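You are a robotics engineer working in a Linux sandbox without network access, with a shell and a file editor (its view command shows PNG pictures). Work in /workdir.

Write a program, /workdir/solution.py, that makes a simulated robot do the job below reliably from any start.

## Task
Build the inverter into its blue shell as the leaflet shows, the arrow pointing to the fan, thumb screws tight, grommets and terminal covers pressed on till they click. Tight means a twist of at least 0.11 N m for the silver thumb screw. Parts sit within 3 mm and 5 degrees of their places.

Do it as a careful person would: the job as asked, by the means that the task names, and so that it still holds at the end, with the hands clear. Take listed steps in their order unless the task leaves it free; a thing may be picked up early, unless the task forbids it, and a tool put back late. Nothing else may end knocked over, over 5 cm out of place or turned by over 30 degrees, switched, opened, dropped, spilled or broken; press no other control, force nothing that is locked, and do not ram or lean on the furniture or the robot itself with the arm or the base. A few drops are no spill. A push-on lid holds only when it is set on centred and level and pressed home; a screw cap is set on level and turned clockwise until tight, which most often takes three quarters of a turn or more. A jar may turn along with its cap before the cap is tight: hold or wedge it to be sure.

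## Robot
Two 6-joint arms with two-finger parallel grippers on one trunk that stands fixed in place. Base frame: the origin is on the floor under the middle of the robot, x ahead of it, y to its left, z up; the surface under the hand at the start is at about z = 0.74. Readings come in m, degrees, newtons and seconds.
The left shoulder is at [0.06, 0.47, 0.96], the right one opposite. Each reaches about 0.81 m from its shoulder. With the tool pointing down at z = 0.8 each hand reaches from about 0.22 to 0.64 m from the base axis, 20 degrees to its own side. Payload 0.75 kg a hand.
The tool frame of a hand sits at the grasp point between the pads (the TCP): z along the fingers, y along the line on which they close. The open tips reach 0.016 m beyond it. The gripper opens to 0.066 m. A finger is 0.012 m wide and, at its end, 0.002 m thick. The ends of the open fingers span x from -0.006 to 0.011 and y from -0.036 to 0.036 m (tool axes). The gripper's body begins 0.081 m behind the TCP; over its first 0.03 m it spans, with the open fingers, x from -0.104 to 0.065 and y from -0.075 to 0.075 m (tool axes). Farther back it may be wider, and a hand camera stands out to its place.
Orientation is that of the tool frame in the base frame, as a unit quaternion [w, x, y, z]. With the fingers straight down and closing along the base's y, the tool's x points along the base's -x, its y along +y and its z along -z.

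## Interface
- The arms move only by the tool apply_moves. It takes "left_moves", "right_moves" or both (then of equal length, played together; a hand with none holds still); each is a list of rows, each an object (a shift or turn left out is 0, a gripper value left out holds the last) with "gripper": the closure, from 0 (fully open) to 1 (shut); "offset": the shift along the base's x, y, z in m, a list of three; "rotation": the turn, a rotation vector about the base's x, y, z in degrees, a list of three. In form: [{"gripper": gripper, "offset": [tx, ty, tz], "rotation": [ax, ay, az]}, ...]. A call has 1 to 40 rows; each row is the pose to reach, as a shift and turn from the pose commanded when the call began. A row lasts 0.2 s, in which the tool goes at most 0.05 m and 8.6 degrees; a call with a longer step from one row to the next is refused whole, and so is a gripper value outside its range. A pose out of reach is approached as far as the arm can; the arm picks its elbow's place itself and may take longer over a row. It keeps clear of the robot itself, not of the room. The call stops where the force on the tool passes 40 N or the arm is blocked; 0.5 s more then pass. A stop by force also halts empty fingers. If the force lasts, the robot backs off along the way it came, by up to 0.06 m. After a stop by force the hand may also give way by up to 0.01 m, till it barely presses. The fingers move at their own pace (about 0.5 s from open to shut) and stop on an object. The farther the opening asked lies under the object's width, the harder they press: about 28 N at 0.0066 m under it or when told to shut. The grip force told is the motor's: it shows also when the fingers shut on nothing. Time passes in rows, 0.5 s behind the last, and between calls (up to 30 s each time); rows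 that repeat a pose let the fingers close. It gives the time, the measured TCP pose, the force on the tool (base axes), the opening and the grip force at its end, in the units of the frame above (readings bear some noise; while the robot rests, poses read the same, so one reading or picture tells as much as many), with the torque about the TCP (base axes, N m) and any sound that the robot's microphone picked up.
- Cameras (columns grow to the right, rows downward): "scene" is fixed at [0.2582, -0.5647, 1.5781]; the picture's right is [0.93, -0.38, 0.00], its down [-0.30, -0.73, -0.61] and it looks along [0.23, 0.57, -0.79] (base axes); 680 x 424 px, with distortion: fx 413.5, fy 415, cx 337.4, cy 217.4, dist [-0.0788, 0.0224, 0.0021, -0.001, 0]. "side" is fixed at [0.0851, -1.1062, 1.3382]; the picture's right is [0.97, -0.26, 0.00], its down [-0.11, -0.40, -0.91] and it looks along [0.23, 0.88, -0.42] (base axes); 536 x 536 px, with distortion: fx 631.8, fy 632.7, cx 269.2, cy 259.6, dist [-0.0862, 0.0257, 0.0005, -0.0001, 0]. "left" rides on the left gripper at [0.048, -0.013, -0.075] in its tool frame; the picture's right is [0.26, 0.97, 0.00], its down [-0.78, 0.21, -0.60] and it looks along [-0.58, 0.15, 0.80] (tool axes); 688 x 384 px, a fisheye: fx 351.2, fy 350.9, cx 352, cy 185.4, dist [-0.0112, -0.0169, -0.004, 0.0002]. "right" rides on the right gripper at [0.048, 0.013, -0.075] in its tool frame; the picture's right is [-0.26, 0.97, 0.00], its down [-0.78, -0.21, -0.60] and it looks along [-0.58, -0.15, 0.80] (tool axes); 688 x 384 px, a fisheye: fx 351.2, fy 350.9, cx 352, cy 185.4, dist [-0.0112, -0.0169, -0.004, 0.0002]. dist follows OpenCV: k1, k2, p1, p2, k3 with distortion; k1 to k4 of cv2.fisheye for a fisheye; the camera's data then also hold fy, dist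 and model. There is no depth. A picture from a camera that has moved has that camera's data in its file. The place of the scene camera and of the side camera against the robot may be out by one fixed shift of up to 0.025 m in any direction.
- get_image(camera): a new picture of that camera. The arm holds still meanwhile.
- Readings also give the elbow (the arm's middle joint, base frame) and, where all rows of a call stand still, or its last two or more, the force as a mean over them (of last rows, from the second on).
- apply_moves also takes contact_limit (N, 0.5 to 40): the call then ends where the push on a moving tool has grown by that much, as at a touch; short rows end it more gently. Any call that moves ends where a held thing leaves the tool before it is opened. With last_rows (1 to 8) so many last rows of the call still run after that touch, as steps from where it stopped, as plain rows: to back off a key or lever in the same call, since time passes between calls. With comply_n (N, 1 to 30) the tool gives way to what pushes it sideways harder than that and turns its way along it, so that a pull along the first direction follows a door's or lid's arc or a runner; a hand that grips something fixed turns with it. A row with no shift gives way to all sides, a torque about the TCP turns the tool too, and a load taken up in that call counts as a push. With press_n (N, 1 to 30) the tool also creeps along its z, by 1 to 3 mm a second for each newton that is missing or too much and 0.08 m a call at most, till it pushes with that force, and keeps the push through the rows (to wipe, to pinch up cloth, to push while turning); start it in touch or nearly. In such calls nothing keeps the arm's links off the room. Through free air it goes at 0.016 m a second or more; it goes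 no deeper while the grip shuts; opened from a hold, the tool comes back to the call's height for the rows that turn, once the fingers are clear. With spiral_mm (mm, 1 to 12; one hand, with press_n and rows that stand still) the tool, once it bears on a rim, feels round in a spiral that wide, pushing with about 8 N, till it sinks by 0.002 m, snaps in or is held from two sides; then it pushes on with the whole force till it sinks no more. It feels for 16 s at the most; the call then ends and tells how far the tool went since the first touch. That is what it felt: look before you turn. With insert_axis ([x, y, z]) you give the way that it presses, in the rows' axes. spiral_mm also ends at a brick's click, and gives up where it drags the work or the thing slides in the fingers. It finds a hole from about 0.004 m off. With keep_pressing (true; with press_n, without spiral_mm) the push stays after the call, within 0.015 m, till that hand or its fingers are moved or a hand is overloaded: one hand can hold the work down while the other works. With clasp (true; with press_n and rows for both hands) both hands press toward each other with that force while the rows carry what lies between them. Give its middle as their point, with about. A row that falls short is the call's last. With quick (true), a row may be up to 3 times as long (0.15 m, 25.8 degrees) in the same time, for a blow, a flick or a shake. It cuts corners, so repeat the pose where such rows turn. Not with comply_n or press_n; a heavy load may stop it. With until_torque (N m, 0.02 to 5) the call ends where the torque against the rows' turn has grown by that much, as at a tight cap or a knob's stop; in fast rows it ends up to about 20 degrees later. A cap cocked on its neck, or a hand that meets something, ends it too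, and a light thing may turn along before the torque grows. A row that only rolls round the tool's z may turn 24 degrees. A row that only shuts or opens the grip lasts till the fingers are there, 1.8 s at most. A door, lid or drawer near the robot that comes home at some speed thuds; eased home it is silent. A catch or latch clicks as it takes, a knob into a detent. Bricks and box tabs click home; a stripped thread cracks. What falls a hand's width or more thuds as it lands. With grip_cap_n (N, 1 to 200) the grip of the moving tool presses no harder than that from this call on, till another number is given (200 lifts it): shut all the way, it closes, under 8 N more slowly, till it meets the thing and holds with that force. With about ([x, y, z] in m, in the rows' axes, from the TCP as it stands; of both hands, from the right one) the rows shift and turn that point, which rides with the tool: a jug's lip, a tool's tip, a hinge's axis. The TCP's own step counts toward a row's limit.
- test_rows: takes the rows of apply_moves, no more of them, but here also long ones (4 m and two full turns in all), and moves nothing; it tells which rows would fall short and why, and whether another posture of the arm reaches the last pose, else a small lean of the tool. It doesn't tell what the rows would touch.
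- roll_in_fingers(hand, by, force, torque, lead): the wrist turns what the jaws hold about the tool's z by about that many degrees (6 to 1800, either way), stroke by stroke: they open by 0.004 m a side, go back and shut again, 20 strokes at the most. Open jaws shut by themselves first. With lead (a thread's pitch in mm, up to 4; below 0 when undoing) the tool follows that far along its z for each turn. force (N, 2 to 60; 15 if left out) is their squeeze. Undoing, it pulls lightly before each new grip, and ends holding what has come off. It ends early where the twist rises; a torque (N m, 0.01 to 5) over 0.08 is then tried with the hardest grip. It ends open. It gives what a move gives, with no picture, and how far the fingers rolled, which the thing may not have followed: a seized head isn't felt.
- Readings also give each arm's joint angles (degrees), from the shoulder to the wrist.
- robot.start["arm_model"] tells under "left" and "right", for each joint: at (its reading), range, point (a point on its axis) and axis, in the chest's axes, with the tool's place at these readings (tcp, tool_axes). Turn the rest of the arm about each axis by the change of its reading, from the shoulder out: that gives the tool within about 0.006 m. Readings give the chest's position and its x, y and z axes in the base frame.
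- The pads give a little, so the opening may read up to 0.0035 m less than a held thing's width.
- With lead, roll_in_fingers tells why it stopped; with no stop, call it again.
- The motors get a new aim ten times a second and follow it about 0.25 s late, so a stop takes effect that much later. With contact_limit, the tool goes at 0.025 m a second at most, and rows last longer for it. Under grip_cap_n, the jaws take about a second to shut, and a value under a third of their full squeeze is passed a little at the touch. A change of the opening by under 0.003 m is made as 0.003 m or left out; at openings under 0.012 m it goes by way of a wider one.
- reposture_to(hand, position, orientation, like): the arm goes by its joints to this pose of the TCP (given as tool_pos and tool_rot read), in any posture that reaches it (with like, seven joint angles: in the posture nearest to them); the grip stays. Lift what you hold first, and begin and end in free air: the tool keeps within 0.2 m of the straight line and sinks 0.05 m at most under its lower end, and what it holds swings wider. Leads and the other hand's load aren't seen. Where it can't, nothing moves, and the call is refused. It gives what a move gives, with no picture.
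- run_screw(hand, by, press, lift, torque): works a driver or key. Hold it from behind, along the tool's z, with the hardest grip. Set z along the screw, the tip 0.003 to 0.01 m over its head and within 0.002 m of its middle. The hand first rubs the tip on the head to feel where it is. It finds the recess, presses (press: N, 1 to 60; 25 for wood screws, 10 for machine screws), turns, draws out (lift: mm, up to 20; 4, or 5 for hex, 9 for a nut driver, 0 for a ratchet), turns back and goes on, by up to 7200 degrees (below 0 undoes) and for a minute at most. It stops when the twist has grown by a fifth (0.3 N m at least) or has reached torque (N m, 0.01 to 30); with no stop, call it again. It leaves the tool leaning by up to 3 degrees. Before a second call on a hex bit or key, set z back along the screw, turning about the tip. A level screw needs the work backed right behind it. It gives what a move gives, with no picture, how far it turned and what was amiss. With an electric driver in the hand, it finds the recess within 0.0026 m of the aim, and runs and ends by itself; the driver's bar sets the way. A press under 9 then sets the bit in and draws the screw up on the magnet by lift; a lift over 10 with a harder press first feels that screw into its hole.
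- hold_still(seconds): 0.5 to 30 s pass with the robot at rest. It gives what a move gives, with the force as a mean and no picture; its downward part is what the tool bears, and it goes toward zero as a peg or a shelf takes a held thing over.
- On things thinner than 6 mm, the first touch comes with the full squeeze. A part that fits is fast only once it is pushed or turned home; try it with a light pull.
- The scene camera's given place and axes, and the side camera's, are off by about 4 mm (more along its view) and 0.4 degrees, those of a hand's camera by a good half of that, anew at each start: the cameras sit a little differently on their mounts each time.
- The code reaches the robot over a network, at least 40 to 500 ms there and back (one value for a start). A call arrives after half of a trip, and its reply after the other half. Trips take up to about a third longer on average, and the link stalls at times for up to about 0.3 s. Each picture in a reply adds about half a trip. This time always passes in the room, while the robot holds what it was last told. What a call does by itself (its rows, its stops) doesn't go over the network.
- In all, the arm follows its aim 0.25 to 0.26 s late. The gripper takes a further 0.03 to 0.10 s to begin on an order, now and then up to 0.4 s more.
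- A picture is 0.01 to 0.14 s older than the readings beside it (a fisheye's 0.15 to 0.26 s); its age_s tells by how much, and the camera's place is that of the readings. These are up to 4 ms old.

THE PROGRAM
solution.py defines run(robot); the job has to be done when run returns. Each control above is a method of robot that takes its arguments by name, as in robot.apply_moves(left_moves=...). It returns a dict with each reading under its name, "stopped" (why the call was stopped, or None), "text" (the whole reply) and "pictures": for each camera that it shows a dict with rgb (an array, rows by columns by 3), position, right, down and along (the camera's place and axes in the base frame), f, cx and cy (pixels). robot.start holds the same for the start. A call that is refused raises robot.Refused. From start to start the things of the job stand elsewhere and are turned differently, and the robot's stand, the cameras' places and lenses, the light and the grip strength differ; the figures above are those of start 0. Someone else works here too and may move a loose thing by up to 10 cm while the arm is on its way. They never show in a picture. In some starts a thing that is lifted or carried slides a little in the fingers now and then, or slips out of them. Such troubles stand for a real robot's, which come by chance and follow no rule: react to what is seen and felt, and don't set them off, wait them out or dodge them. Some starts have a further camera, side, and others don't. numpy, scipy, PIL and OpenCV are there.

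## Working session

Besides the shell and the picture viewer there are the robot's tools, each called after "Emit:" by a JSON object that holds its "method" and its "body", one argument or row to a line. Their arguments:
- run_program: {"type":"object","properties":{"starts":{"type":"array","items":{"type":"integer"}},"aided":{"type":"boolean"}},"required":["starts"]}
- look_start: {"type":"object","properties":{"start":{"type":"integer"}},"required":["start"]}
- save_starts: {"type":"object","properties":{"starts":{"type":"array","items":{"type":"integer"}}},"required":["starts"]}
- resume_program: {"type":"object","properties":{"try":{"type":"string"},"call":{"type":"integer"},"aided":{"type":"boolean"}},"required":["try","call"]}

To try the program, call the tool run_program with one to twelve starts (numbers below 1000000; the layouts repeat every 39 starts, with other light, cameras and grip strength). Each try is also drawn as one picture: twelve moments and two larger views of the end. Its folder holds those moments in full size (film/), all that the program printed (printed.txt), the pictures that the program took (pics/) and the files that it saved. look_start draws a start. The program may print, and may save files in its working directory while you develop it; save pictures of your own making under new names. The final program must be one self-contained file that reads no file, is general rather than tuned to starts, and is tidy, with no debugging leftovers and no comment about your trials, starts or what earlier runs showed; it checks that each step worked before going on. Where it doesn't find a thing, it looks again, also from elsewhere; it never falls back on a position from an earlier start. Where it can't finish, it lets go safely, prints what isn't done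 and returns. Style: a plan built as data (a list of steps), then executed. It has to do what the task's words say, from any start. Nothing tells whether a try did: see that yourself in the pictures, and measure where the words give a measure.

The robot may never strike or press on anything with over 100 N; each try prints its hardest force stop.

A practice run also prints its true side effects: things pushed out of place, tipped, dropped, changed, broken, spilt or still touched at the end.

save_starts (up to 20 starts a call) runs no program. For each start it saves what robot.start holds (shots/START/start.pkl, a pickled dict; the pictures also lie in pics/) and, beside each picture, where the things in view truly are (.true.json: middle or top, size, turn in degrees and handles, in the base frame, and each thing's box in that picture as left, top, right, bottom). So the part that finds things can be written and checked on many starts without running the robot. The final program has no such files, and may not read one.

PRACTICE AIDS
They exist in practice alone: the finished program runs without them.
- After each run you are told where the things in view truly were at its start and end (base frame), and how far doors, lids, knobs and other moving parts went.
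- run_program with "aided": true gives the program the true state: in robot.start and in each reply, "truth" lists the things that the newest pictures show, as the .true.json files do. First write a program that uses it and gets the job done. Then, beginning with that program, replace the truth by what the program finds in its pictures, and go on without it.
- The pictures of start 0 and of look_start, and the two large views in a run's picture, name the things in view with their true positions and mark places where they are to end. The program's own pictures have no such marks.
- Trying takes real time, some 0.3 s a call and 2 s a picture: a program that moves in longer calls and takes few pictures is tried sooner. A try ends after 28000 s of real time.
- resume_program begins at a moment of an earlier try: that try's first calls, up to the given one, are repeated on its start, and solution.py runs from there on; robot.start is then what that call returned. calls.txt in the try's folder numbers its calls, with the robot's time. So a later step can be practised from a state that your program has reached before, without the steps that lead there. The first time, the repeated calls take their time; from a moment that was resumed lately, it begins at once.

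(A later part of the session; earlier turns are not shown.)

```bash
cd /workdir && cat src/l_ways.py && cat src/i_cell.py
```

```text
# ---------------------------------------------------------------- choosing grasps, and sites at which to change them

@dataclass(frozen=True)
class Entry:
    """The `heights` at which a part may catch on its way in, and how true its `lead` must be there (`slack`, in mm and degrees).

    `rubs` are the forces and reaches with which it may be worked free. A narrow `hole` is looked for on its own.
    """
    heights: tuple
    hover: float
    lead: np.ndarray
    slack: tuple
    rubs: tuple = ((2, 1.5), (3.5, 2), (5, 2.5), (6.5, 3))
    hole: Face = None


def screw_entry(height, radius):
    """For a screw whose tip enters a hole when the screw is that high (mm) over its place."""
    return Entry((height * MM,), 0.02, shift(z=-0.0175), (0.3, 0.3, 1.2, 1.5, 1.5, 9), ((1, 1), (2, 1.5)), Face(radius, height - 17.5, hole=True))


Site = namedtuple("Site", "T fee host entry rest seat", defaults=[None])  # T: a part's pose there; fee: the cost of a stop there on the way
Leg = namedtuple("Leg", "thing arm grasp pick site place")  # pick, place: the part's poses, spun to suit the grasp
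FLAT_ENTRY = Entry((0.0,), 0.03, np.eye(4), (3, 3, 1.2, 1.5, 1.5, 8), rubs=())
STRIP_ENTRY = screw_entry(10, 2.5)


class Floor(Chart):
    """How much free bench there is round each spot."""

    def __init__(self, scenery):
        super().__init__((0.52, 0, TABLE), (0.42, 0.7), 2 * MM)
        free = np.pad(np.ones(np.subtract(self.points.shape[:2], 2), np.uint8), 1)
        for shape, T in scenery:
            for solid in shape.solids:
                cv2.fillConvexPoly(free, cv2.convexHull(self.cells(apply(T, solid.corners))[:, ::-1].round().astype(np.int32)), 0)
        self.room = cv2.distanceTransform(free, cv2.DIST_L2, 5) * self.step

    def clearance(self, shape, poses):
        """How far a shape keeps from all else in each of many poses."""
        found = []
        for some in np.array_split(poses, 1 + len(poses) // 1000):
            cells = self.cells(shape.footprint @ some[:, :2, :3].transpose(0, 2, 1) + some[:, None, :2, 3]) + 0.5
            found.append(self.room.ravel()[np.ravel_multi_index(cells.astype(int).T, self.room.shape, "clip")].min(axis=0))
        return np.concatenate(found)


def level_poses(xs, ys, yaws):
    poses = np.tile([flat(0, 0, yaw) for yaw in yaws], (len(xs), len(ys), 1, 1, 1))
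    poses[..., 0, 3], poses[..., 1, 3] = xs[:, None, None], ys[:, None]
    return poses.reshape(-1, 4, 4)


def reach_costs(cell, grasps, poses):
    """What it costs to work at each pose of a part, for each arm and each grasp."""
    if len(poses) > 1 and len(poses) * len(grasps) > 30000:
        return np.vstack([reach_costs(cell, grasps, some) for some in np.array_split(poses, 2)])
    tools = poses[..., None, :, :] @ np.array([g.T for g in grasps])
    tools[..., 2, 3] += 0.025
    leaning = (np.arccos(np.clip(-tools[..., 2, 2], -1, 1)) / 1.0) ** 2 + np.array([g.cost for g in grasps]) / 2
    return np.stack([effort(arm, tools) + leaning for arm in cell.arms], axis=-2)


def slant(grasp):
    """By how many degrees a grasp leans about its closing line; above zero, the camera comes over the part's top."""
    return round(np.degrees(np.arctan2(grasp.T[2, 0], -grasp.T[2, 2])))


def crowding(grasp, at, scenery, out=0.025 * Z):
    """The cost of what stands near the open hand on a part at a pose, and on its ways from there; infinite if it touches."""
    T, (jaws, body) = at @ grasp.T, hand(grasp.opening)
    least = 0.006
    for away in (0 * Z, out / 3, out, -0.008 * T[:3, 2], -0.02 * T[:3, 2], -0.04 * T[:3, 2]):
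        least = room([jaws], pose(away) @ T, scenery, least)
        if least < 0.0005:
            return np.inf
    behind = room([body], T, scenery, 0.012)
    return np.inf if behind < 0 else ((0.006 - least) / 0.005) ** 2 + ((0.012 - behind) / 0.012) ** 2


def roomy(kind, seat):
    """Where the open hand must have room on a part that is built in. The liner is let go with the fingers nearly shut."""
    return shift(z=0.03) @ seat if kind is LINER else seat


def resting_sites(cell, things):
    """Where a part may be put down for a while: on the free bench, and a screw in the strip."""
    kind, sites = things[0].kind, []
    moving = cell.riders(things[0]) if len(things) == 1 else ()
    floor = Floor(cell.scenery(moving) + cell.bounds)
    tipped = kind.small and kind is not SCREW and any(t.rest and t.rest.lying for t in things)
    for rest in [] if kind in (FAN, OUTLET) else kind.rests[:1 + tipped]:
        yaws = [0] if rest.turns == 1 else range(0, 360 if rest.lying else 360 // kind.sides, 30)
        apart = 0.035 if rest.lying else 0.025
        poses = level_poses(np.arange(0.225, 0.66, apart), np.arange(-0.4, 0.41, apart), yaws) @ rest.T
        sites += [Site(T, 2 + max(0, 1 - free / 0.05) + rest.lying, cell.bench, FLAT_ENTRY, rest)
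                  for T, free in zip(poses, floor.clearance(kind.shape, poses)) if free > 0.012]
    for x, _ in STRIP_HOLES[:4] if kind is SCREW else ():
        T = cell.one(STRIP).pose @ shift(x * MM, 0, 0.0215)
        if all(norm((t.pose - T)[:2, 3]) > 0.012 for t in cell.things if t.kind.small):
            sites.append(Site(T, 3, cell.one(STRIP), STRIP_ENTRY, kind.rests[1]))
    return sites


class Relay:
    """The ways by which the hands may get one of some like parts from where it lies to other sites, in one leg or more.

    `cost` has a row for each pose at each site, the parts' own sites first, and a column for each arm and grasp.
    """

    def __init__(self, cell, things, sites, slants=(-90, 90), rough=False):
        self.cell, self.things, self.kind = cell, things, things[0].kind
        self.sites = [Site(t.pose, np.inf, None, None, t.rest) for t in things] + sites
        self.grasps, self.vetted = self.kind.rough_grasps if rough else self.kind.grasps, set()
        like = {lying: self.kind.alike(np.eye(4), lying) for lying in (False, True)}
        poses = [site.T @ like[bool(site.rest and site.rest.lying)] for site in self.sites]
        counts = [len(p) for p in poses]
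        self.poses, self.first = np.vstack(poses), np.cumsum([0] + counts[:-1])
        self.site = np.repeat(np.arange(len(counts)), counts)
        self.fees = np.array([site.fee for site in self.sites])
        cost = reach_costs(cell, self.grasps, self.poses)
        for k, grasp in enumerate(self.grasps):
            corners = apply(grasp.T, np.vstack([shape.hull for shape, _ in hand(grasp.opening)]))
            cost[(self.poses[:, 2, :3] @ corners.T).min(axis=1) + self.poses[:, 2, 3] < TABLE - 0.0006, :, k] = np.inf
            if not slants[0] <= slant(grasp) <= slants[1]:
                cost[np.repeat([site.rest is None for site in self.sites], counts), :, k] = np.inf
        self.cost = cost

    def vet(self, row, k):
        """Count in what stands in the way of a grasp at a row's pose. Tells whether that had not been done yet."""
        if (row, k) in self.vetted:
            return False
        self.vetted.add((row, k))
        index, at = self.site[row], self.poses[row]
        site, thing = self.sites[index], self.things[min(index, len(self.things) - 1)]
        scenery = self.cell.scenery(self.cell.riders(thing) if site.host is None or len(self.things) == 1 else ())
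        at, out = (roomy(self.kind, at), at[:3, 2]) if site.rest is None else (at, Z)
        self.cost[row, :, k] += crowding(self.grasps[k], at, scenery, self.kind.rise * out)
        return True

    def spread(self):
        """The least costs of getting a part to each row and into each grasp, and whence it comes in each case."""
        cost = self.cost.reshape(len(self.poses), -1)
        at = np.where(np.arange(len(self.sites)) < len(self.things), 0.0, np.inf)
        for _ in range(4):
            taking = at[self.site, None] + cost
            source, held = taking.argmin(axis=0), taking.min(axis=0)
            leaving = held + cost
            column, arrived = leaving.argmin(axis=1), leaving.min(axis=1)
            at = np.minimum(at, np.minimum.reduceat(arrived, self.first) + self.fees)
        return arrived, column, held, source

    def holds(self, vetted):
        """What it costs to have a part in each arm's hand in each grasp."""
        for row, k in np.argwhere(np.isfinite(self.cost[self.site < len(self.things)]).any(axis=1)) if vetted else ():
            self.vet(row, k)
        return self.spread()[2].reshape(2, -1)

    def way(self, prices):
        """The cost and the legs of the best way to a site, given a price for ending at each."""
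        prices = np.r_[np.full(len(self.things), np.inf), prices][self.site]
        for _ in range(1500):
            arrived, column, _, source = self.spread()
            row = (arrived + prices).argmin()
            total, legs = (arrived + prices)[row], []
            while np.isfinite(total) and (not legs or self.site[legs[0][0]] >= len(self.things)):
                if legs:
                    rows = np.flatnonzero(self.site == self.site[legs[0][0]])
                    row = rows[arrived[rows].argmin()]
                legs.insert(0, (source[column[row]], row, *divmod(column[row], len(self.grasps))))
            if not any([self.vet(row, k) for start, end, _, k in legs for row in (start, end)]):
                return total, [Leg(self.things[self.site[legs[0][0]]], self.cell.arms[arm], self.grasps[k], self.poses[start],
                                   self.sites[self.site[end]], self.poses[end]) for start, end, arm, k in legs]
        return np.inf, []


# ---------------------------------------------------------------- the robot at its bench

EASY = np.array([30, 10, 80, 0, 80, 0])
PARKED = np.array([8, -14, 121, 0, 73, 0])
SLIP = carried(pose(PINCH), doubt([2.5, 0.3, 2.5], [1, 8, 1]))  # how a held part may slide, in the tool frame
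GAZES = np.array([turn(Z, b) @ turn(Y, 180 - s) @ turn(Z, r) for s in (8, 20, 32, 44) for b in range(0, 360, 20) for r in range(0, 360, 20)])


def hand(gap):
    return [(fingers(round(gap)), np.eye(4)), (HAND_BODY, np.eye(4))]


def room(pieces, T, scenery, far=0.01):
    """How far the pieces (shapes and their poses in a frame at T) keep from the scenery, up to `far`."""
    for (shape, own), (other, there) in itertools.product(pieces, scenery):
        if far > -0.01:
            far = min(far, separation(shape, T @ own, other, there, max(far, 0.0)))
    return far


def headroom(pieces, T):
    """How far the pieces keep above the bench."""
    return min(apply(T @ own, shape.corners)[:, 2].min() for shape, own in pieces) - TABLE


def effort(arm, T):
    """How much harder than at ease it is for an arm to work at each of many tool poses; infinite where it cannot.

    Poses like those at which its work has lately been `spoilt` count as harder.
    """
    _, _, elbow, twisted, pitch, roll = np.moveaxis(arm.joints_for_all(T), -1, 0)
    over = np.maximum(0, [(58 - elbow) / 15, (elbow - 145) / 15, (35 - pitch) / 18, (pitch - 105) / 12,
                          (abs(twisted) - 45) / 45, (abs(roll) - 130) / 25])
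    motor = T[..., :3, :] @ (-0.11, 0, -0.116, 1)
    on_deck = (motor[..., 0] < 0.22) & (motor[..., 2] < 0.885)
    failed = sum(1.5 * np.exp(-(((T - S)[..., :2, 1:] / (0.2, 0.2, 0.02)) ** 2).sum(axis=(-1, -2))) for S in arm.spoilt)
    return np.where((elbow > 24) & (T[..., 2, 2] < -0.35) & ~on_deck, (over ** 2).sum(axis=0) + failed, np.inf)


def spaced(arm, stops):
    """Joints in steps of one row along straight runs between the stops, easing off at both ends."""
    stops = np.array(stops)
    fine = np.vstack([np.linspace(a, b, 8, endpoint=False) for a, b in zip(stops, stops[1:])] + [stops[-1]])
    poses = [arm.chain.forward(q) for q in fine]
    rows = np.cumsum([0] + [max(np.divide(gap_between(a, b), (0.035, 7.0))) + 1e-6 for a, b in zip(poses, poses[1:])])
    marks = np.linspace(0, rows[-1], int(rows[-1]) + 2)[1:]
    marks = np.r_[marks[0] / 3, marks[:-1], marks[-1] - marks[0] * np.array([0.45, 0.15, 0])]
    return list(np.array([np.interp(marks, rows, column) for column in fine.T]).T)


class Cell:
    """The arms, the things, and the ways of the hands between them."""

    def __init__(self, robot):
        self.robot, self.belief, self.things = robot, Belief(), []
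        self.bench = Frame(self.belief, None, np.eye(4), doubt(0, 0))
        self.arms = [Arm(robot, side, self.belief) for side in ("left", "right")]
        self.arms[0].partner, self.arms[1].partner = self.arms[::-1]
        self.bounds, self.attempt = [], None

    def add(self, kind):
        self.things.append(Thing(self.belief, kind))
        return self.things[-1]

    def all(self, kind):
        return [t for t in self.things if t.kind is kind]

    def one(self, kind):
        return self.all(kind)[0]

    def riders(self, thing):
        """A thing and all that is built into it."""
        return [thing] + [r for t in self.things if t.parent is thing for r in self.riders(t)]

    def scenery(self, without=()):
        """The shapes and poses of all that a hand may run into."""
        return [(t.shape, t.pose) for t in self.things if t not in without and t.pose[2, 3] > 0] + self.bounds[1:] + [(DECK, np.eye(4))]

    # ---- looking

    def observe(self, arm, *doubted, only=None):
        """Take a picture and measure the things near the hand in it. The load and the `doubted` may have shifted."""
        view = arm.take(arm.picture())
        self.measure_in(view, only or self.things, doubted)
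        return view

    def measure_in(self, view, things, doubted=()):
        eye, load = view.frame.pose[:3, 3], view.arm.load
        view.fits, view.missed = {}, {}
        for thing in sorted(things, key=lambda t: (t is not load, t not in doubted, -t.shape.radius)):
            ray, size = thing.middle - eye, thing.shape.radius
            if thing.watched and norm(ray) < 0.3 + size and angle_between(ray, view.T[:3, 2]) < 60 + np.degrees(size / norm(ray)):
                jolt = carried(inv(thing.T), SLIP) if thing is load else thing.play() if thing in doubted or thing.kind is LOWER else None
                least = thing.kind.least + (0.15 if jolt is None and thing.kind.small else 0)
                screens = self.screening(thing, eye)
                aspects = [(thing.shape, screens, least)]
                if thing.kind.face and angle_between(-ray, thing.pose[:3, 2]) < 50:
                    whole = thing is not load and (thing.kind is not SCREW or thing.rest is not None and thing.rest.lying)
                    aspects = [(thing.kind.face, screens + [(view.fingers, view.arm.tool.pose)], 0.55)] + aspects * whole
                for aspect in aspects:
                    fit, believed = measure(view, thing, *aspect, jolt=jolt)
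                    if believed:
                        break
                (view.fits if believed else view.missed)[thing] = fit

    def screening(self, thing, eye):
        """The things that may stand between the eye and this one."""
        ray, screens = thing.middle - eye, []
        for other in self.things:
            to = other.middle - eye
            aside = norm(to - ray * np.clip(to @ ray / (ray @ ray), 0, 1))
            if other is not thing and other.watched and aside < other.shape.radius + thing.shape.radius:
                screens.append((other.shape, other.pose))
        return screens

    def look_at(self, target, distance, *doubted, unlike=None, arms=None):
        """Observe a point from the easiest free place; with `unlike`, from another side than in that picture."""
        options = []
        for arm in arms or self.arms:
            eyes = pose(target) @ GAZES @ shift(z=-distance)
            T = eyes @ turn(X, -10) @ inv(arm.camera.T)
            q = arm.joints_for_all(T)
            cost = effort(arm, T) + (np.arccos(-GAZES[:, 2, 2]) / 0.44) ** 2 + (((q - arm.q) / (200, 200, 200, 90, 200, 200)) ** 2).sum(axis=1)
            cost += arm.busy * 1e3 + (self.bounds == []) * 1e3 * np.maximum(0, T[:, 0, 3] - 0.57)
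            if unlike is not None:
                cost += 4 * np.maximum(0, 1 - np.linalg.norm(eyes[:, :3, 3] - unlike.T[:3, 3], axis=1) / (0.7 * distance))
            options += [(cost[k], arm, T[k]) for k in np.argsort(cost)[:150] if cost[k] < 100]
        safe = 0.07 if any(thing.lost and thing.shape.high[2] > 0.04 for thing in self.things) else 0.035
        for _, arm, T in sorted(options, key=lambda option: option[0]):
            if headroom(hand(FINGER_TRAVEL), T) > safe and room(hand(FINGER_TRAVEL), T, self.scenery(), 0.02) > 0.015:
                self.travel(arm, T, None if arm.load else FINGER_TRAVEL)
                return self.observe(arm, *doubted)
        raise Blind("there is no place to look from")

    # ---- moving

    def route(self, arm, goal, gap):
        """Joints by which the hand and its load get to a goal through free air."""
        other = arm.partner
        scenery = self.scenery(self.riders(arm.load) if arm.load else ()) + [(shape, other.tool.pose) for shape, _ in hand(other.gap)]
        pieces = hand(max(gap, arm.gap)) + ([(arm.load.shape, arm.load.T)] if arm.load else [])

        def room_at(q):
            T = arm.pose_at(q)
            return room(pieces, T, scenery, min(0.02, headroom(pieces, T)))

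        def raised(q, height):
            T = arm.pose_at(q)
            inward = unit((arm.chain.shoulder - T[:3, 3]) * (1, 1, 0))
            tries = (arm.joints_for(pose(height * (Z + k * inward)) @ T) for k in (0, 0.4, 0.8, -0.6))
            return next((r for r in tries if r is not None and room_at(r) > min(0.012, room_at(q))), q)

        start, best = arm.q, (-1.0, None)
        ends = room_at(start), room_at(goal)
        tops = [arm.pose_at(q)[2, 3] for q in (start, goal)]
        for level, via in [(z, []) for z in (0, 0.83, 0.86, 0.89, 0.93, 0.98)] + [(z, [EASY]) for z in (0.9, 1.0)]:
            stops = [raised(q, level - z) if level > z + 0.01 else q for q, z in zip((start, goal), tops)]
            between = [np.r_[(start + goal)[0] / 2, q[1:3] - 15, q[3:5], (start + goal)[5] / 2] for q in via]
            path = spaced(arm, [start, stops[0]] + between + [stops[1], goal])
            worst = 1.0
            for k, q in enumerate(path[:-1]):
                need = min(0.015, ends[0] + 0.002 * k, ends[1] + 0.002 * (len(path) - 2 - k)) - MM
                worst = min(worst, room_at(q) - need)
                if worst < best[0]:
                    break
            if worst >= 0:
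                return path
            best = max(best, (worst, path), key=lambda pair: pair[0])
        if best[0] < -0.008:
            raise Trouble("the %s hand has no free way" % arm.side)
        return best[1]

    def travel(self, arm, T, gap=None):
        """Take a hand to a pose, round all that is known to be in the way."""
        goal = arm.reach(T)
        if not arm.partner.busy:
            self.park(arm.partner)
        self.go(arm, goal, gap)

    def go(self, arm, goal, gap=None):
        if not arm.aim_known:
            arm.swing_to(arm.q)
        arm.steer(self.route(arm, goal, gap or arm.gap), gap)

    def park(self, arm):
        if np.abs(arm.q - PARKED)[:5].max() > 5:
            self.go(arm, np.r_[PARKED[:5], arm.q[5] / 2])
```

```bash
cd /workdir && cat exp/hook.py && cat exp/t1.py && cat exp/skip.txt && cat dry.py | head -70 && sed -n 15,45p mock.py
```

```text
import pickle,time as _time,traceback,glob,sys
np.set_printoptions(linewidth=200,precision=1,suppress=True)
SIX=np.array([1e3,1e3,1e3,57.3,57.3,57.3])
NOTE=['']; COUNT=[0]; LOG=open('log.txt','w'); CALLS={'n':0,'t':0,'truth':[]}; KEEP=True; CELL=[None]
def say(*a): print(*a,file=LOG); LOG.flush()
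def note(*a): NOTE[0]=' '.join(str(x) for x in a); say(f'== t={CALLS["t"]:.0f} c={CALLS["n"]} cpu={_time.process_time():.0f}',NOTE[0])
def short(t): return {'lower shell':'low','upper shell':'up','circuit board':'board','thermal pad':'pad','fan end':'fan','outlet end':'out','grommet':'gro','thumb screw':'scr','red cover':'red','black cover':'blk'}.get(t.name,t.name)+(str(CELL[0].all(t.kind).index(t)) if t.kind.count>1 else '')
def true_near(t):
    key=t.name.split()[-1] if t.kind in(BOARD,PAD,SCREW,RED_COVER,BLACK_COVER) else t.name.split()[0]
    c=[x for x in CALLS['truth'] if key in x['name']]
    if not c: return ''
    x=min(c,key=lambda x:norm(np.array(x['centre'])-t.middle)); return f"true{(np.array(x['centre'])*1e3).round()} y{x['yaw']} t{x['tilt']}"
def true_off(t):
    key=t.name.split()[-1] if t.kind in(BOARD,PAD,SCREW,RED_COVER,BLACK_COVER) else t.name.split()[0]
    c=[x for x in CALLS['truth'] if key in x['name']]; L=[x for x in CALLS['truth'] if 'lower' in x['name']]
    if not c or not L or t.seat is None: return true_near(t)
    x=min(c,key=lambda x:norm(np.array(x['centre'])-t.middle)); L=L[0]
    d=apply(turn(Z,-L['yaw']),np.subtract(x['centre'],L['centre']))+LOWER.shape.middle-apply(t.seat,t.shape.middle)
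    return f"TRUEOFF{d*1e3} y{(x['yaw']-L['yaw']+45)%90-45:.0f} t{x['tilt']}"
def where(t): return f'{short(t)}{(t.middle*1e3).round()} y{heading(t.pose[:3,0]):.0f} t{angle_between(t.pose[:3,2],Z):.0f}' if not t.lost else short(t)+' lost'
class Spy:
    def __init__(s,robot): s.r=robot; s.start=robot.start; s.Refused=robot.Refused
    def __getattr__(s,name):
        def call(**k):
            try: r=getattr(s.r,name)(**k)
            except s.Refused as e: say('   !! REFUSED',name,e); CALLS['n']+=1; raise
            CALLS['n']+=1; CALLS['t']=r.get('time',CALLS['t'])
            if CALLS['t']>LIMIT: raise SystemError('time limit')
            if name=='get_image': CALLS['truth']=r.get('truth',[])
            extra=[l for l in r['text'].split('\n') if l and not l.startswith(('time','left_','right_','left joints','right joints','chest','stops so far','truth'))]
            if extra and name!='get_image': say('   !!',r.get('time'),' | '.join(extra)[:300])
            return r
        return call
def _overlay(view,items,scale=1.5):
    im=cv2.resize((255*(view.rgb[:,:,::-1]/255.)**.75).astype(np.uint8),None,fx=scale,fy=scale,interpolation=cv2.INTER_CUBIC)
    for shape,T,col in items:
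        Tc=inv(view.T)@T; P=apply(Tc,shape.samples[shape.outline(inv(Tc)[:3,3]),:3]); uv=((view.pixels(P[P[:,2]>.01])+.5)*scale).astype(int)
        uv=uv[(uv>=0).all(1)&(uv<im.shape[1::-1]).all(1)]; im[uv[:,1],uv[:,0]]=col
    return im
def around(owner,name):
    def deco(f):
        old=getattr(owner,name) if owner else globals()[name]
        new=lambda *a,**k: f(old,*a,**k)
        setattr(owner,name,new) if owner else globals().__setitem__(name,new)
    return deco
@around(Cell,'observe')
def _(old,self,arm,*a,**k):
    before={t:t.pose for t in self.things}; tool=arm.tool.pose
    v=old(self,arm,*a,**k); COUNT[0]+=1; v.n=COUNT[0]
    def mv(t): return norm((apply(inv(arm.tool.pose)@t.pose,t.shape.middle)-apply(inv(tool)@before[t],t.shape.middle)))*1e3
    say(f' o{COUNT[0]} {arm.side[0]} '+' '.join(f'{short(t)}:{f.cover:.2f}/{mv(t):.1f}' for t,f in v.fits.items())+' | '+' '.join(f'{short(t)}:{f.cover:.2f}({f.seen})' for t,f in v.missed.items() if f.seen>12))
    pickle.dump(dict(T=v.T,M=arm.camera.T,gap=arm.gap,side=arm.side,things=[(t.name,t.pose) for t in self.things],fits=[self.things.index(t) for t in v.fits],missed=[self.things.index(t) for t in v.missed],note=NOTE[0],time=CALLS['t'],tool=arm.tool.pose,load=arm.load and self.things.index(arm.load),pic=CALLS['pic'],greys=arm.greys,truth=CALLS['truth'],bounds=[([o.corners*1e3 for o in sh.solids],T) for sh,T in self.bounds]),open(f'o{COUNT[0]:03d}.pkl','wb'))
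    return v
@around(Arm,'take')
def _(old,self,picture): CALLS['pic']=dict(picture,rgb=cv2.imencode('.png',picture['rgb'],[16,1])[1]); return old(self,picture)
N=[0]; NUD=open('nudges.txt','w'); STE=open('steers.txt','w')
@around(Arm,'settle')
def _(old,self,goal,spot,*a,**k):
    N[0]=0; r=old(self,goal,spot,*a,**k); say(f' s n={N[0]} left={r:.2f}',-twist(inv(self.tool.pose@spot)@goal)*SIX); return r
@around(Arm,'nudge')
def _(old,self,step):
    q=self.q; old(self,step); N[0]+=1; NUD.write(' '.join(f'{x:.3f}' for x in np.r_[N[0],step,self.q-q,self.bias,self.drag])+'\n'); NUD.flush()
@around(Arm,'steer')
def _(old,self,path,gap=None,free=True):
    q=self.q; b=self.bias.copy(); d=self.drag.copy(); old(self,path,gap,free); late=path[-1]-([q]+list(path))[len(path)//2]
    if free: STE.write(self.side+' '+(short(self.load) if self.load else '-')+' '+' '.join(f'{x:.3f}' for x in np.r_[path[-1],late,self.q-path[-1],b,d])+'\n'); STE.flush()
def _trouble(self,*a):
    Exception.__init__(self,*a); say('   TROUBLE',a,'@',' < '.join(f.name for f in traceback.extract_stack()[-2:-14:-1] if f.name not in('_','<lambda>')))
Trouble.__init__=_trouble
@around(None,'search')
def _(old,views,kind,*a):
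    r=old(views,kind,*a); say('  search',kind.name,' '.join(f'{m.score:.2f}/{m.gain*1e6:.0f}@{m.T[0,3]:.3f},{m.T[1,3]:.3f}' for m in r)); return r
@around(None,'inspect')
def _(old,cell,thing,kind,spot):
    note('inspect',thing.name,spot*1e3); old(cell,thing,kind,spot); say('  ->',where(thing),true_near(thing))
@around(None,'oriented')
def _(old,views,kind,T):
    say('  match',kind.name,round(sys._getframe(2).f_locals['found'].score,2)); return old(views,kind,T)
@around(Cell,'measure_in')
def _(old,self,view,things,*a):
    old(self,view,things,*a)
    if sys._getframe(2).f_code.co_name=='inspect': say('  fit',[round(f.cover,2) for f in view.fits.values()],[round(f.cover,2) for f in view.missed.values()])
@around(None,'close_in')
def _(old,cell,leg):
    a=leg.arm; note('take',where(leg.thing),a.side,'tilt',slant(leg.grasp),'w',leg.grasp.width,'q',a.joints_for(leg.pick@leg.grasp.T)); old(cell,leg)
    say('  shut',f'{a.gap:.1f}',twist(inv(leg.thing.pose@leg.grasp.T@TIPS)@a.tool.pose@TIPS)*SIX,where(leg.thing),true_near(leg.thing))
@around(None,'pick')
def _(old,cell,leg):
    old(cell,leg); say('  inhand',f'{leg.arm.gap:.1f}',twist(leg.grasp.T@leg.thing.T)*SIX)
@around(Berth,'approach')
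def _(old,self):
    note('bring',short(self.thing),'to','seat' if self.site.seat is not None else 'bench' if self.host is self.cell.bench else 'strip',(self.host.pose@self.place)[:3,3]*1e3,'q',self.arm.joints_for(self.goal(0))); old(self)
def _state(b,tag): say(f'  {tag}',b.off*SIX,'F',b.arm.force,f'gap {b.arm.gap:.1f}')
@around(Berth,'aim')
def _(old,self):
    p=self.place; old(self); t=self.thing
    say('  aim',twist(inv(p)@self.place)[:2]*1e3,'inhand',twist(self.arm.leg.grasp.T@t.T)*SIX,where(t),true_near(t))
@around(Berth,'enter')
def _(old,self,h): old(self,h); _state(self,f'entered {h}')
@around(Berth,'sink')
def _(old,self,h): r=old(self,h); _state(self,f'sunk {r}'); return r
@around(None,'press')
def _(old,b,home,point,most,*a):
    arm=b.arm; play=arm.play; row=[]
    def spy(*a,**k):
        try: play(*a,**k)
        finally: row.append(f'{arm.force@b.axis:.0f}/{norm(arm.force):.0f}:{1e3*b.axis@(apply(arm.tool.pose,point)-apply(home,point)):.1f}')
    arm.play=spy
    try: return old(b,home,point,most,*a)
    finally: del arm.play; say('  press',most,' '.join(row),b.clicked)
@around(None,'poke')
def _(old,b): note('poke',short(b.thing)); old(b)
@around(Berth,'seen')
def _(old,self):
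    r=old(self); say('  result',short(self.thing),r,self.off*SIX,true_off(self.thing)); return r
@around(None,'wind')
def _(old,arm,angle,*a):
    r=old(arm,angle,*a); say(f'  wind {angle:.0f}',' '.join(f'{x:.3f}' for x in r),f'gap {arm.gap:.1f} F',arm.force); return r
@around(None,'take_head')
def _(old,b,angle): r=old(b,angle); say('  head',b.off[:3]*1e3,true_off(b.thing)); return r
@around(Berth,'rub')
def _(old,self,*a): h=self.off[2]*1e3; old(self,*a); _state(self,f'rub {a[0]} from {h:.1f}')
@around(None,'slide')
def _(old,cell,move):
    note('slide to',move.leg.place[:2,3],round(heading(move.leg.place[:3,0])),len(move.sweep)); old(cell,move); say('  slid',where(move.leg.thing),true_near(move.leg.thing))
@around(None,'seek')
def _(old,cell,thing): note('seek',short(thing)); r=old(cell,thing); say('  sought',where(thing),true_near(thing)); return r
# ---- checkpoints
def _names():
    K=[k for k in globals().values() if isinstance(k,Kind)]; return {k.name:k for k in K},[s for st in PLAN for s in st.seats]
def checkpoint(cell):
    K,seats=_names(); F=cell.belief.frames
    if any(a.load for a in cell.arms): return
    d=dict(P=cell.belief.P,bounds=[([o.corners*1e3 for o in sh.solids],T,sh.spacing*1e3) for sh,T in cell.bounds],count=COUNT[0],skip=MINE,n=CALLS['n'],time=CALLS['t'],
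      frames=[(f.T,F.index(f.parent) if f.parent else None) for f in F],
      things=[(t.name,next((i for i,r in enumerate(t.kind.rests) if r is t.rest),None),next((i for i,s in enumerate(seats) if s is t.seat),None),t.watched,t.haunts) for t in cell.things],
      arms=[(a.joints.offset,a.q,a.aim,a.aim_known,a.bias,a.drag,a.greys) for a in cell.arms])
    pickle.dump(d,open(f'ck{CALLS["n"]:04d}.pkl','wb')); say('CHECKPOINT',CALLS['n'],CALLS['t'])
def restore(cell,d):
    K,seats=_names()
    for name,r,s,w,ls in d['things']:
        t=cell.add(K[name]); t.rest=None if r is None else t.kind.rests[r]; t.seat=None if s is None else seats[s]; t.watched=w; t.haunts=ls
    F=cell.belief.frames
    for f,(T,p) in zip(F,d['frames']): f.T=T; f.parent=None if p is None else F[p]
    for a,x in zip(cell.arms,d['arms']): a.joints.offset,a.joints.q,a.aim,a.aim_known,a.bias,a.drag,a.greys=x
    up=cell.one(UPPER)
    if up.seat is not None: up.T=up.seat@shift(x=twist(inv(up.seat)@up.T)[0]); up.watched=False; cell.one(LOWER).shape=joined([cell.one(LOWER),up])
    cell.belief.P=d['P']; cell.bounds=[(Shape([Solid(o,'any') for o in sh],sp),T) for sh,T,sp in d['bounds']]; COUNT[0]=d['count']; CALLS['n']=d['n']
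@around(None,'stand_case')
def _(old,cell,*a): checkpoint(cell); note('plan'); old(cell,*a)
@around(None,'fetch')
def _(old,cell,step): checkpoint(cell); return old(cell,step)
RESUME=[None]
@around(None,'calibrate')
def _(old,cell):
    CELL[0]=cell
    if not RESUME[0]: old(cell)
@around(None,'survey')
def _(old,cell):
    if RESUME[0]: return restore(cell,RESUME[0])
    old(cell); note('surveyed',' '.join(where(t) for t in cell.things))
SKIP=eval(open('/workdir/exp/skip.txt').read())
@around(None,'carry_out')
def _(old,cell,stances,steps):
    name=steps[0].kind.name
    if name in MINE: return
    if name+'/2' in MINE: steps[0].seats=steps[0].seats[1:3]; steps[0].__dict__.pop('fitting',None)
    TROUBLES[0]=0
    try: old(cell,stances,steps)
    except (Trouble,Enough,cell.robot.Refused) as e: print('FAILED',name,e); say('FAILED',name,e); TROUBLES[0]=-9; clear_away(cell)
    say('STEP',name,f'{CALLS["t"]:.0f}')
class Enough(Exception): pass
TROUBLES=[0]
@around(None,'clear_away')
def _(old,cell):
    TROUBLES[0]+=1
    if TROUBLES[0]>5 and sys._getframe(2).f_code.co_name=='carry_out': raise Enough('enough')
    old(cell)
_print=print
def print(*a,**k):
    if k or not str(a[0]).startswith(('Done','Trying')): _print(*a,**k)
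MINE=[]; LIMIT=4600
@around(None,'run')
def _(old,robot):
    if robot.start['time']>0:
        for f in sorted(glob.glob('/workdir/runs/*/ck*.pkl'))[::-1]:
            d=pickle.load(open(f,'rb'))
            if all(np.abs(np.delete(robot.start[s+'_joint angles'],2)-x[1]).max()<.6 for s,x in zip(('left','right'),d['arms'])) and abs(d['time']-robot.start['time'])<3: RESUME[0]=d; say('resumed',f); break
        else: print('no checkpoint',robot.start['time']); return
        robot.start['pictures']=pickle.load(open('/workdir/shots/0/start.pkl','rb'))['pictures']
    else:
        for s,names in SKIP.items():
            if norm(np.subtract(pickle.load(open(f'/workdir/shots/{s}/start.pkl','rb'))['left_tool_pos'],robot.start['left_tool_pos']))<1e-3: MINE.extend(names)
    if RESUME[0]: MINE.extend(RESUME[0].get('skip',[]))
    try:
        old(Spy(robot)); CALLS['truth']=robot.get_image(camera='scene').get('truth',[])
        for t in CELL[0].things:
            if t.seat is not None: say('FINAL',short(t),true_off(t))
    except Exception: say(traceback.format_exc()); print(traceback.format_exc()[-300:])
    import resource; note('end rss',resource.getrusage(0).ru_maxrss//1024)
def scr_true(cell,arm):
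    r=cell.robot.get_image(camera=arm.side); c=[x for x in r.get('truth',[]) if 'screw' in x['name'] and x['centre'][2]>.79]
    return ' '.join(f"z{x['centre'][2]*1e3:.0f} y{x['yaw']} t{x['tilt']}" for x in c)
def brief(arm): return f"aim-q {arm.chain.sense*(arm.aim-arm.q)[5]:.2f} q {arm.chain.sense*arm.q[5]:.1f} M {arm.moment[2]:.2f} Fz {arm.force[2]:.1f} gap {arm.gap:.1f} grip {arm.reply[arm.side+'_grasp_force']}"
def carry_out(cell,stances,steps):
    step=steps[0]
    if step.kind is not SCREW: return
    for t in cell.all(SCREW):
        if t.rest is not SCREW.rests[1]: t.seat=np.eye(4)
    berth=Berth(cell,fetch(cell,step)); arm=berth.arm
    berth.place = berth.place @ turn(Z, STROKE / 2 + arm.chain.sense * arm.reach(berth.goal(0))[5])
    berth.insert(0.0045); say('X in',scr_true(cell,arm)); berth.release(); say('X released',scr_true(cell,arm))
    cell.robot.hold_still(seconds=2); say('X later',scr_true(cell,arm))
    for k in range(7):
        a=take_head(berth,STROKE); say('X took',scr_true(cell,arm)); wind(arm,a,2); arm.relax(); arm.grip(28); say('X stroke',k,scr_true(cell,arm))
    for k in range(2):
        take_head(berth,STROKE); start=arm.lead(arm.q,0)+arm.yielding(-2*Z,PINCH); say('X took',brief(arm),scr_true(cell,arm))
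        for t in range(20,281,20):
            arm.play([start+arm.clockwise*(t-5)]+[start+arm.clockwise*t]*3); say('X',t,brief(arm),scr_true(cell,arm))
        arm.relax(); arm.grip(28)
    take_head(berth,100); start=arm.lead(arm.q,0); say('X took',brief(arm),scr_true(cell,arm))
    for t in np.arange(.4,5,.4):
        arm.play([start+arm.clockwise*t]*4); say('X fine',round(t,1),brief(arm))
    say('X',scr_true(cell,arm)); arm.relax(); arm.grip(28)
    for tq in (.08,.12,.16,.22,.3):
        take_head(berth,100); start=arm.lead(arm.q,0)
        try: arm.play([start+arm.clockwise*t for t in np.arange(2,41,2)],until_torque=tq)
        except Stopped: pass
        say('X until',tq,brief(arm),scr_true(cell,arm)); arm.relax(); arm.grip(28)
    for tq in (.12,.2,.35):
        take_head(berth,100)
        arm.read(cell.robot.roll_in_fingers(hand=arm.side,by=120,force=30,torque=tq,lead=.5)); arm.aim=arm.lead(arm.q,0); say('X roll',tq,brief(arm),scr_true(cell,arm)); arm.grip(28)
    raise Trouble('end')
{s:['grommet','liner','circuit board','thermal pad','thumb screw/2'] for s in (2,6,21)}|{s:['grommet'] for s in (9,1)}
from lay import *
import copy
rng=np.random.default_rng(0)
def make(s):
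    class R: start=start_of(s)
    cell=Cell(R); L,(dx,dy)=layout(s)
    for k,T in L:
        t=cell.add(k); rest=k.rests[0]
        if k is SCREW: T=T@turn(Z,90) if abs(T[2,0])>.5 else T
        if k is GROMMET and s==17 and T[2,3]<.752: T=flat(T[0,3],T[1,3],30)@k.rests[1].T; rest=k.rests[1]
        t.lie(T,rest,1,1)
    cell.bounds=[(Shape([box(*sd,(-1,0),'any') for sd in (((0,(.235+dx)*1e3),(-900,900)),((0,1000),(-900,(dy-.49)*1e3)),((0,1000),((dy+.53)*1e3,900)))],20.),shift(z=TABLE)),(leaflet(),flat(.70+dx,dy,0))]
    while min(Floor(cell.bounds[1:]).clearance(t.shape,t.pose[None])[0] for t in cell.things)<.02: cell.bounds[1]=(cell.bounds[1][0],shift(x=.01)@cell.bounds[1][1])
    f=Floor(cell.scenery()+cell.bounds); r=np.random.default_rng(s)
    P=np.array([flat(.42+dx+.08*a,-.1+dy+.08*b)@RED_COVER.rests[0].T for a,b in r.normal(size=(200,2))]); T=P[np.flatnonzero(f.clearance(RED_COVER.shape,P)>.015)[0]]
    cell.add(RED_COVER).lie(T,RED_COVER.rests[0],1,1)
    return cell
LOG=[]; PICS=[]
def snap(cell,txt): PICS.append(draw([(t.shape,t.pose) for t in cell.things]+cell.bounds[1:],txt,280))
def eff(leg,T): return float(reach_costs(CELL,[leg.grasp],T[None])[0,CELL.arms.index(leg.arm),0])
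def shift_part(cell,leg):
    LOG.append(f"[{leg.thing.name.split()[-1][:3]}{leg.arm.side[0].upper()}{'' if leg.grasp.width else '*'}>{'strip' if leg.site.host is not cell.bench else '%.2f,%.2f'%tuple(leg.place[:2,3])}{'/%.0f'%heading(leg.place[:3,0]) if leg.thing.kind is LOWER else ''} {eff(leg,leg.pick):.1f},{eff(leg,leg.place):.1f}]")
    leg.thing.lie(leg.place,leg.site.rest,1,1)
    if leg.thing.kind is LOWER: snap(cell,'lift')
def slide(cell,move):
    leg=move.leg
    LOG.append(f"<drag{leg.arm.side[0].upper()} {leg.place[0,3]:.2f},{leg.place[1,3]:.2f}/{heading(leg.place[:3,0]):.0f} {eff(leg,leg.pick):.1f},{eff(leg,leg.place):.1f}>"); leg.thing.lie(leg.place,leg.site.rest,1,1); snap(cell,'drag')
def pick(cell,leg): pass
import dev; dev.shift_part,dev.slide,dev.pick=shift_part,slide,pick
def dry(s):
    global CELL
    t0=time.time(); CELL=cell=make(s); LOG.clear(); PICS.clear(); snap(cell,str(s)); st=Stances(cell); steps=list(PLAN); worst=0
    try:
        while steps:
            step=steps[0]
            stand_case(cell,st,steps); leg=fetch(cell,step); T=leg.site.host.pose@leg.place
            a,b=eff(leg,leg.pick),eff(leg,T); worst=max(worst,a,b)
            LOG.append(f"{step.kind.name[:3] if not step.kind is SCREW else 'scr'}{leg.arm.side[0].upper()}{steepness(leg.grasp) or ''}"+(f":{a:.1f},{b:.1f}" if max(a,b)>1 else ''))
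            th=leg.thing; th.put(leg.site.host,leg.place,doubt(1,1)); th.rest=None
            th.seat=leg.site.seat
            if not free_seats(cell,step): steps.pop(0)
    except Trouble as e:
        LOG.append('TROUBLE '+str(e)); snap(cell,str(e)); cv2.imwrite(f'v/fail{s}.png',PICS[-1])
        parts=loose(cell,step.kind); case=cell.one(LOWER); r=Relay(cell,parts,[Site(case.pose@q,np.inf,case,step.entry,None) for q in free_seats(cell,step)],step.steepest)
        c0=np.minimum.reduceat(r.cost.min(axis=2),r.first); [r.vet(a,b) for a,b in np.argwhere(np.isfinite(r.cost).any(axis=1))]; c1=np.minimum.reduceat(r.cost.min(axis=2),r.first)
        LOG.append('\n   '+' | '.join(f'{x.T[0,3]:.3f},{x.T[1,3]:.3f} ax{heading(x.T[:3,2]):.0f} {a.round(1)}{b.round(1)}' for x,a,b in zip(r.sites,c0,c1))+f' held {Relay(cell,parts,resting_sites(cell,parts)).holds(True).min(axis=1)}')
    import resource; print(s,resource.getrusage(0).ru_maxrss//1024,f'N={len(st.poses)} {time.time()-t0:.0f}s worst={worst:.1f}',' '.join(LOG),flush=True)
    snap(cell,'end'); P=PICS[:11]+PICS[11:][-1:]; P+=[P[0]*0]*(-len(P)%4); cv2.imwrite(f'v/dry{s}.png',np.vstack([np.hstack(P[i:i+4]) for i in range(0,len(P),4)]))
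if __name__=='__main__':
    for s in sys.argv[1:]: dry(int(s))
    def reply(s,text=''):
        r=dict(time=s.t,stopped=None,text=text,pictures=s.start['pictures'])
        for k,c in s.ch.items():
            T=c.forward(s.q[k]); x,y,z,w=g.Rotation.from_matrix(T[:3,:3]).as_quat()
            r.update({k+'_tool_pos':T[:3,3],k+'_tool_rot':[w,x,y,z],k+'_joint angles':np.insert(s.q[k],2,0),k+'_finger_gap':s.gap[k]/1e3,k+'_contact_force':[0,0,0],k+'_moment':[0,0,.16*(s.turned>900)]})
        return r
    def go(s,k,T):
        a=s.ch[k].inverse(T)
        if np.isnan(a[0]): return 'hand out of reach'
        s.cmd[k]=T; s.q[k]=a+g.lag(s.ch[k],a)[0]+rng.normal(size=6)*.03; return ''
    def apply_moves(s,**kw):
        (key,rows),=[(a,b) for a,b in kw.items() if a.endswith('_moves')]; k=key[:-6]; T0=s.cmd[k]; last=T0; assert 0<len(rows)<=40; q5=s.q[k][5]
        for r in rows:
            T=g.pose(T0[:3,3]+r['offset'],g.untwist(np.r_[0,0,0,np.radians(r['rotation'])])[:3,:3]@T0[:3,:3]); v=g.twist(g.inv(last)@T); last=T
            assert g.norm(v[:3])<=.05 and np.degrees(g.norm(v[3:]))<=(24 if g.norm(v[:5])<1e-5 else 8.6),v
        text=s.go(k,T); s.t+=.2*len(rows)+.8
        if s.gap[k]<15: s.turned+=abs(s.q[k][5]-q5)*(len(rows)<20 and g.norm(T[:3,3]-T0[:3,3])<.001)
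        if 'gripper' in rows[-1]: s.gap[k]=66*(1-rows[-1]['gripper']); s.gap[k]=s.gap[k] or ST.get('w',0)
        f=sys._getframe(); names=[]
        while f: names.append(f.f_code.co_name); f=f.f_back
        if 'stand_screw' in names: s.turned=0
        if 'press' in names and 'poke' in names: text+='heard a click'
        r=s.reply(text)
        if rng.random()<RATE: r['stopped']='stopped by chance'; s.cmd[k]=s.ch[k].forward(s.q[k]-g.lag(s.ch[k],s.q[k])[0])
        return r
    def reposture_to(s,hand,position,orientation,like):
        w,x,y,z=orientation; s.t+=3; return s.reply(s.go(hand,g.pose(position,g.Rotation.from_quat([x,y,z,w]).as_matrix())))
    def get_image(s,camera): s.t+=.5; return s.reply()
def survey(cell):
    for t in ref.things:
        k=KIND[t.name]; cell.add(k).lie(t.pose,k.rests[[r is t.rest for r in t.kind.rests].index(True)],1,1)
```

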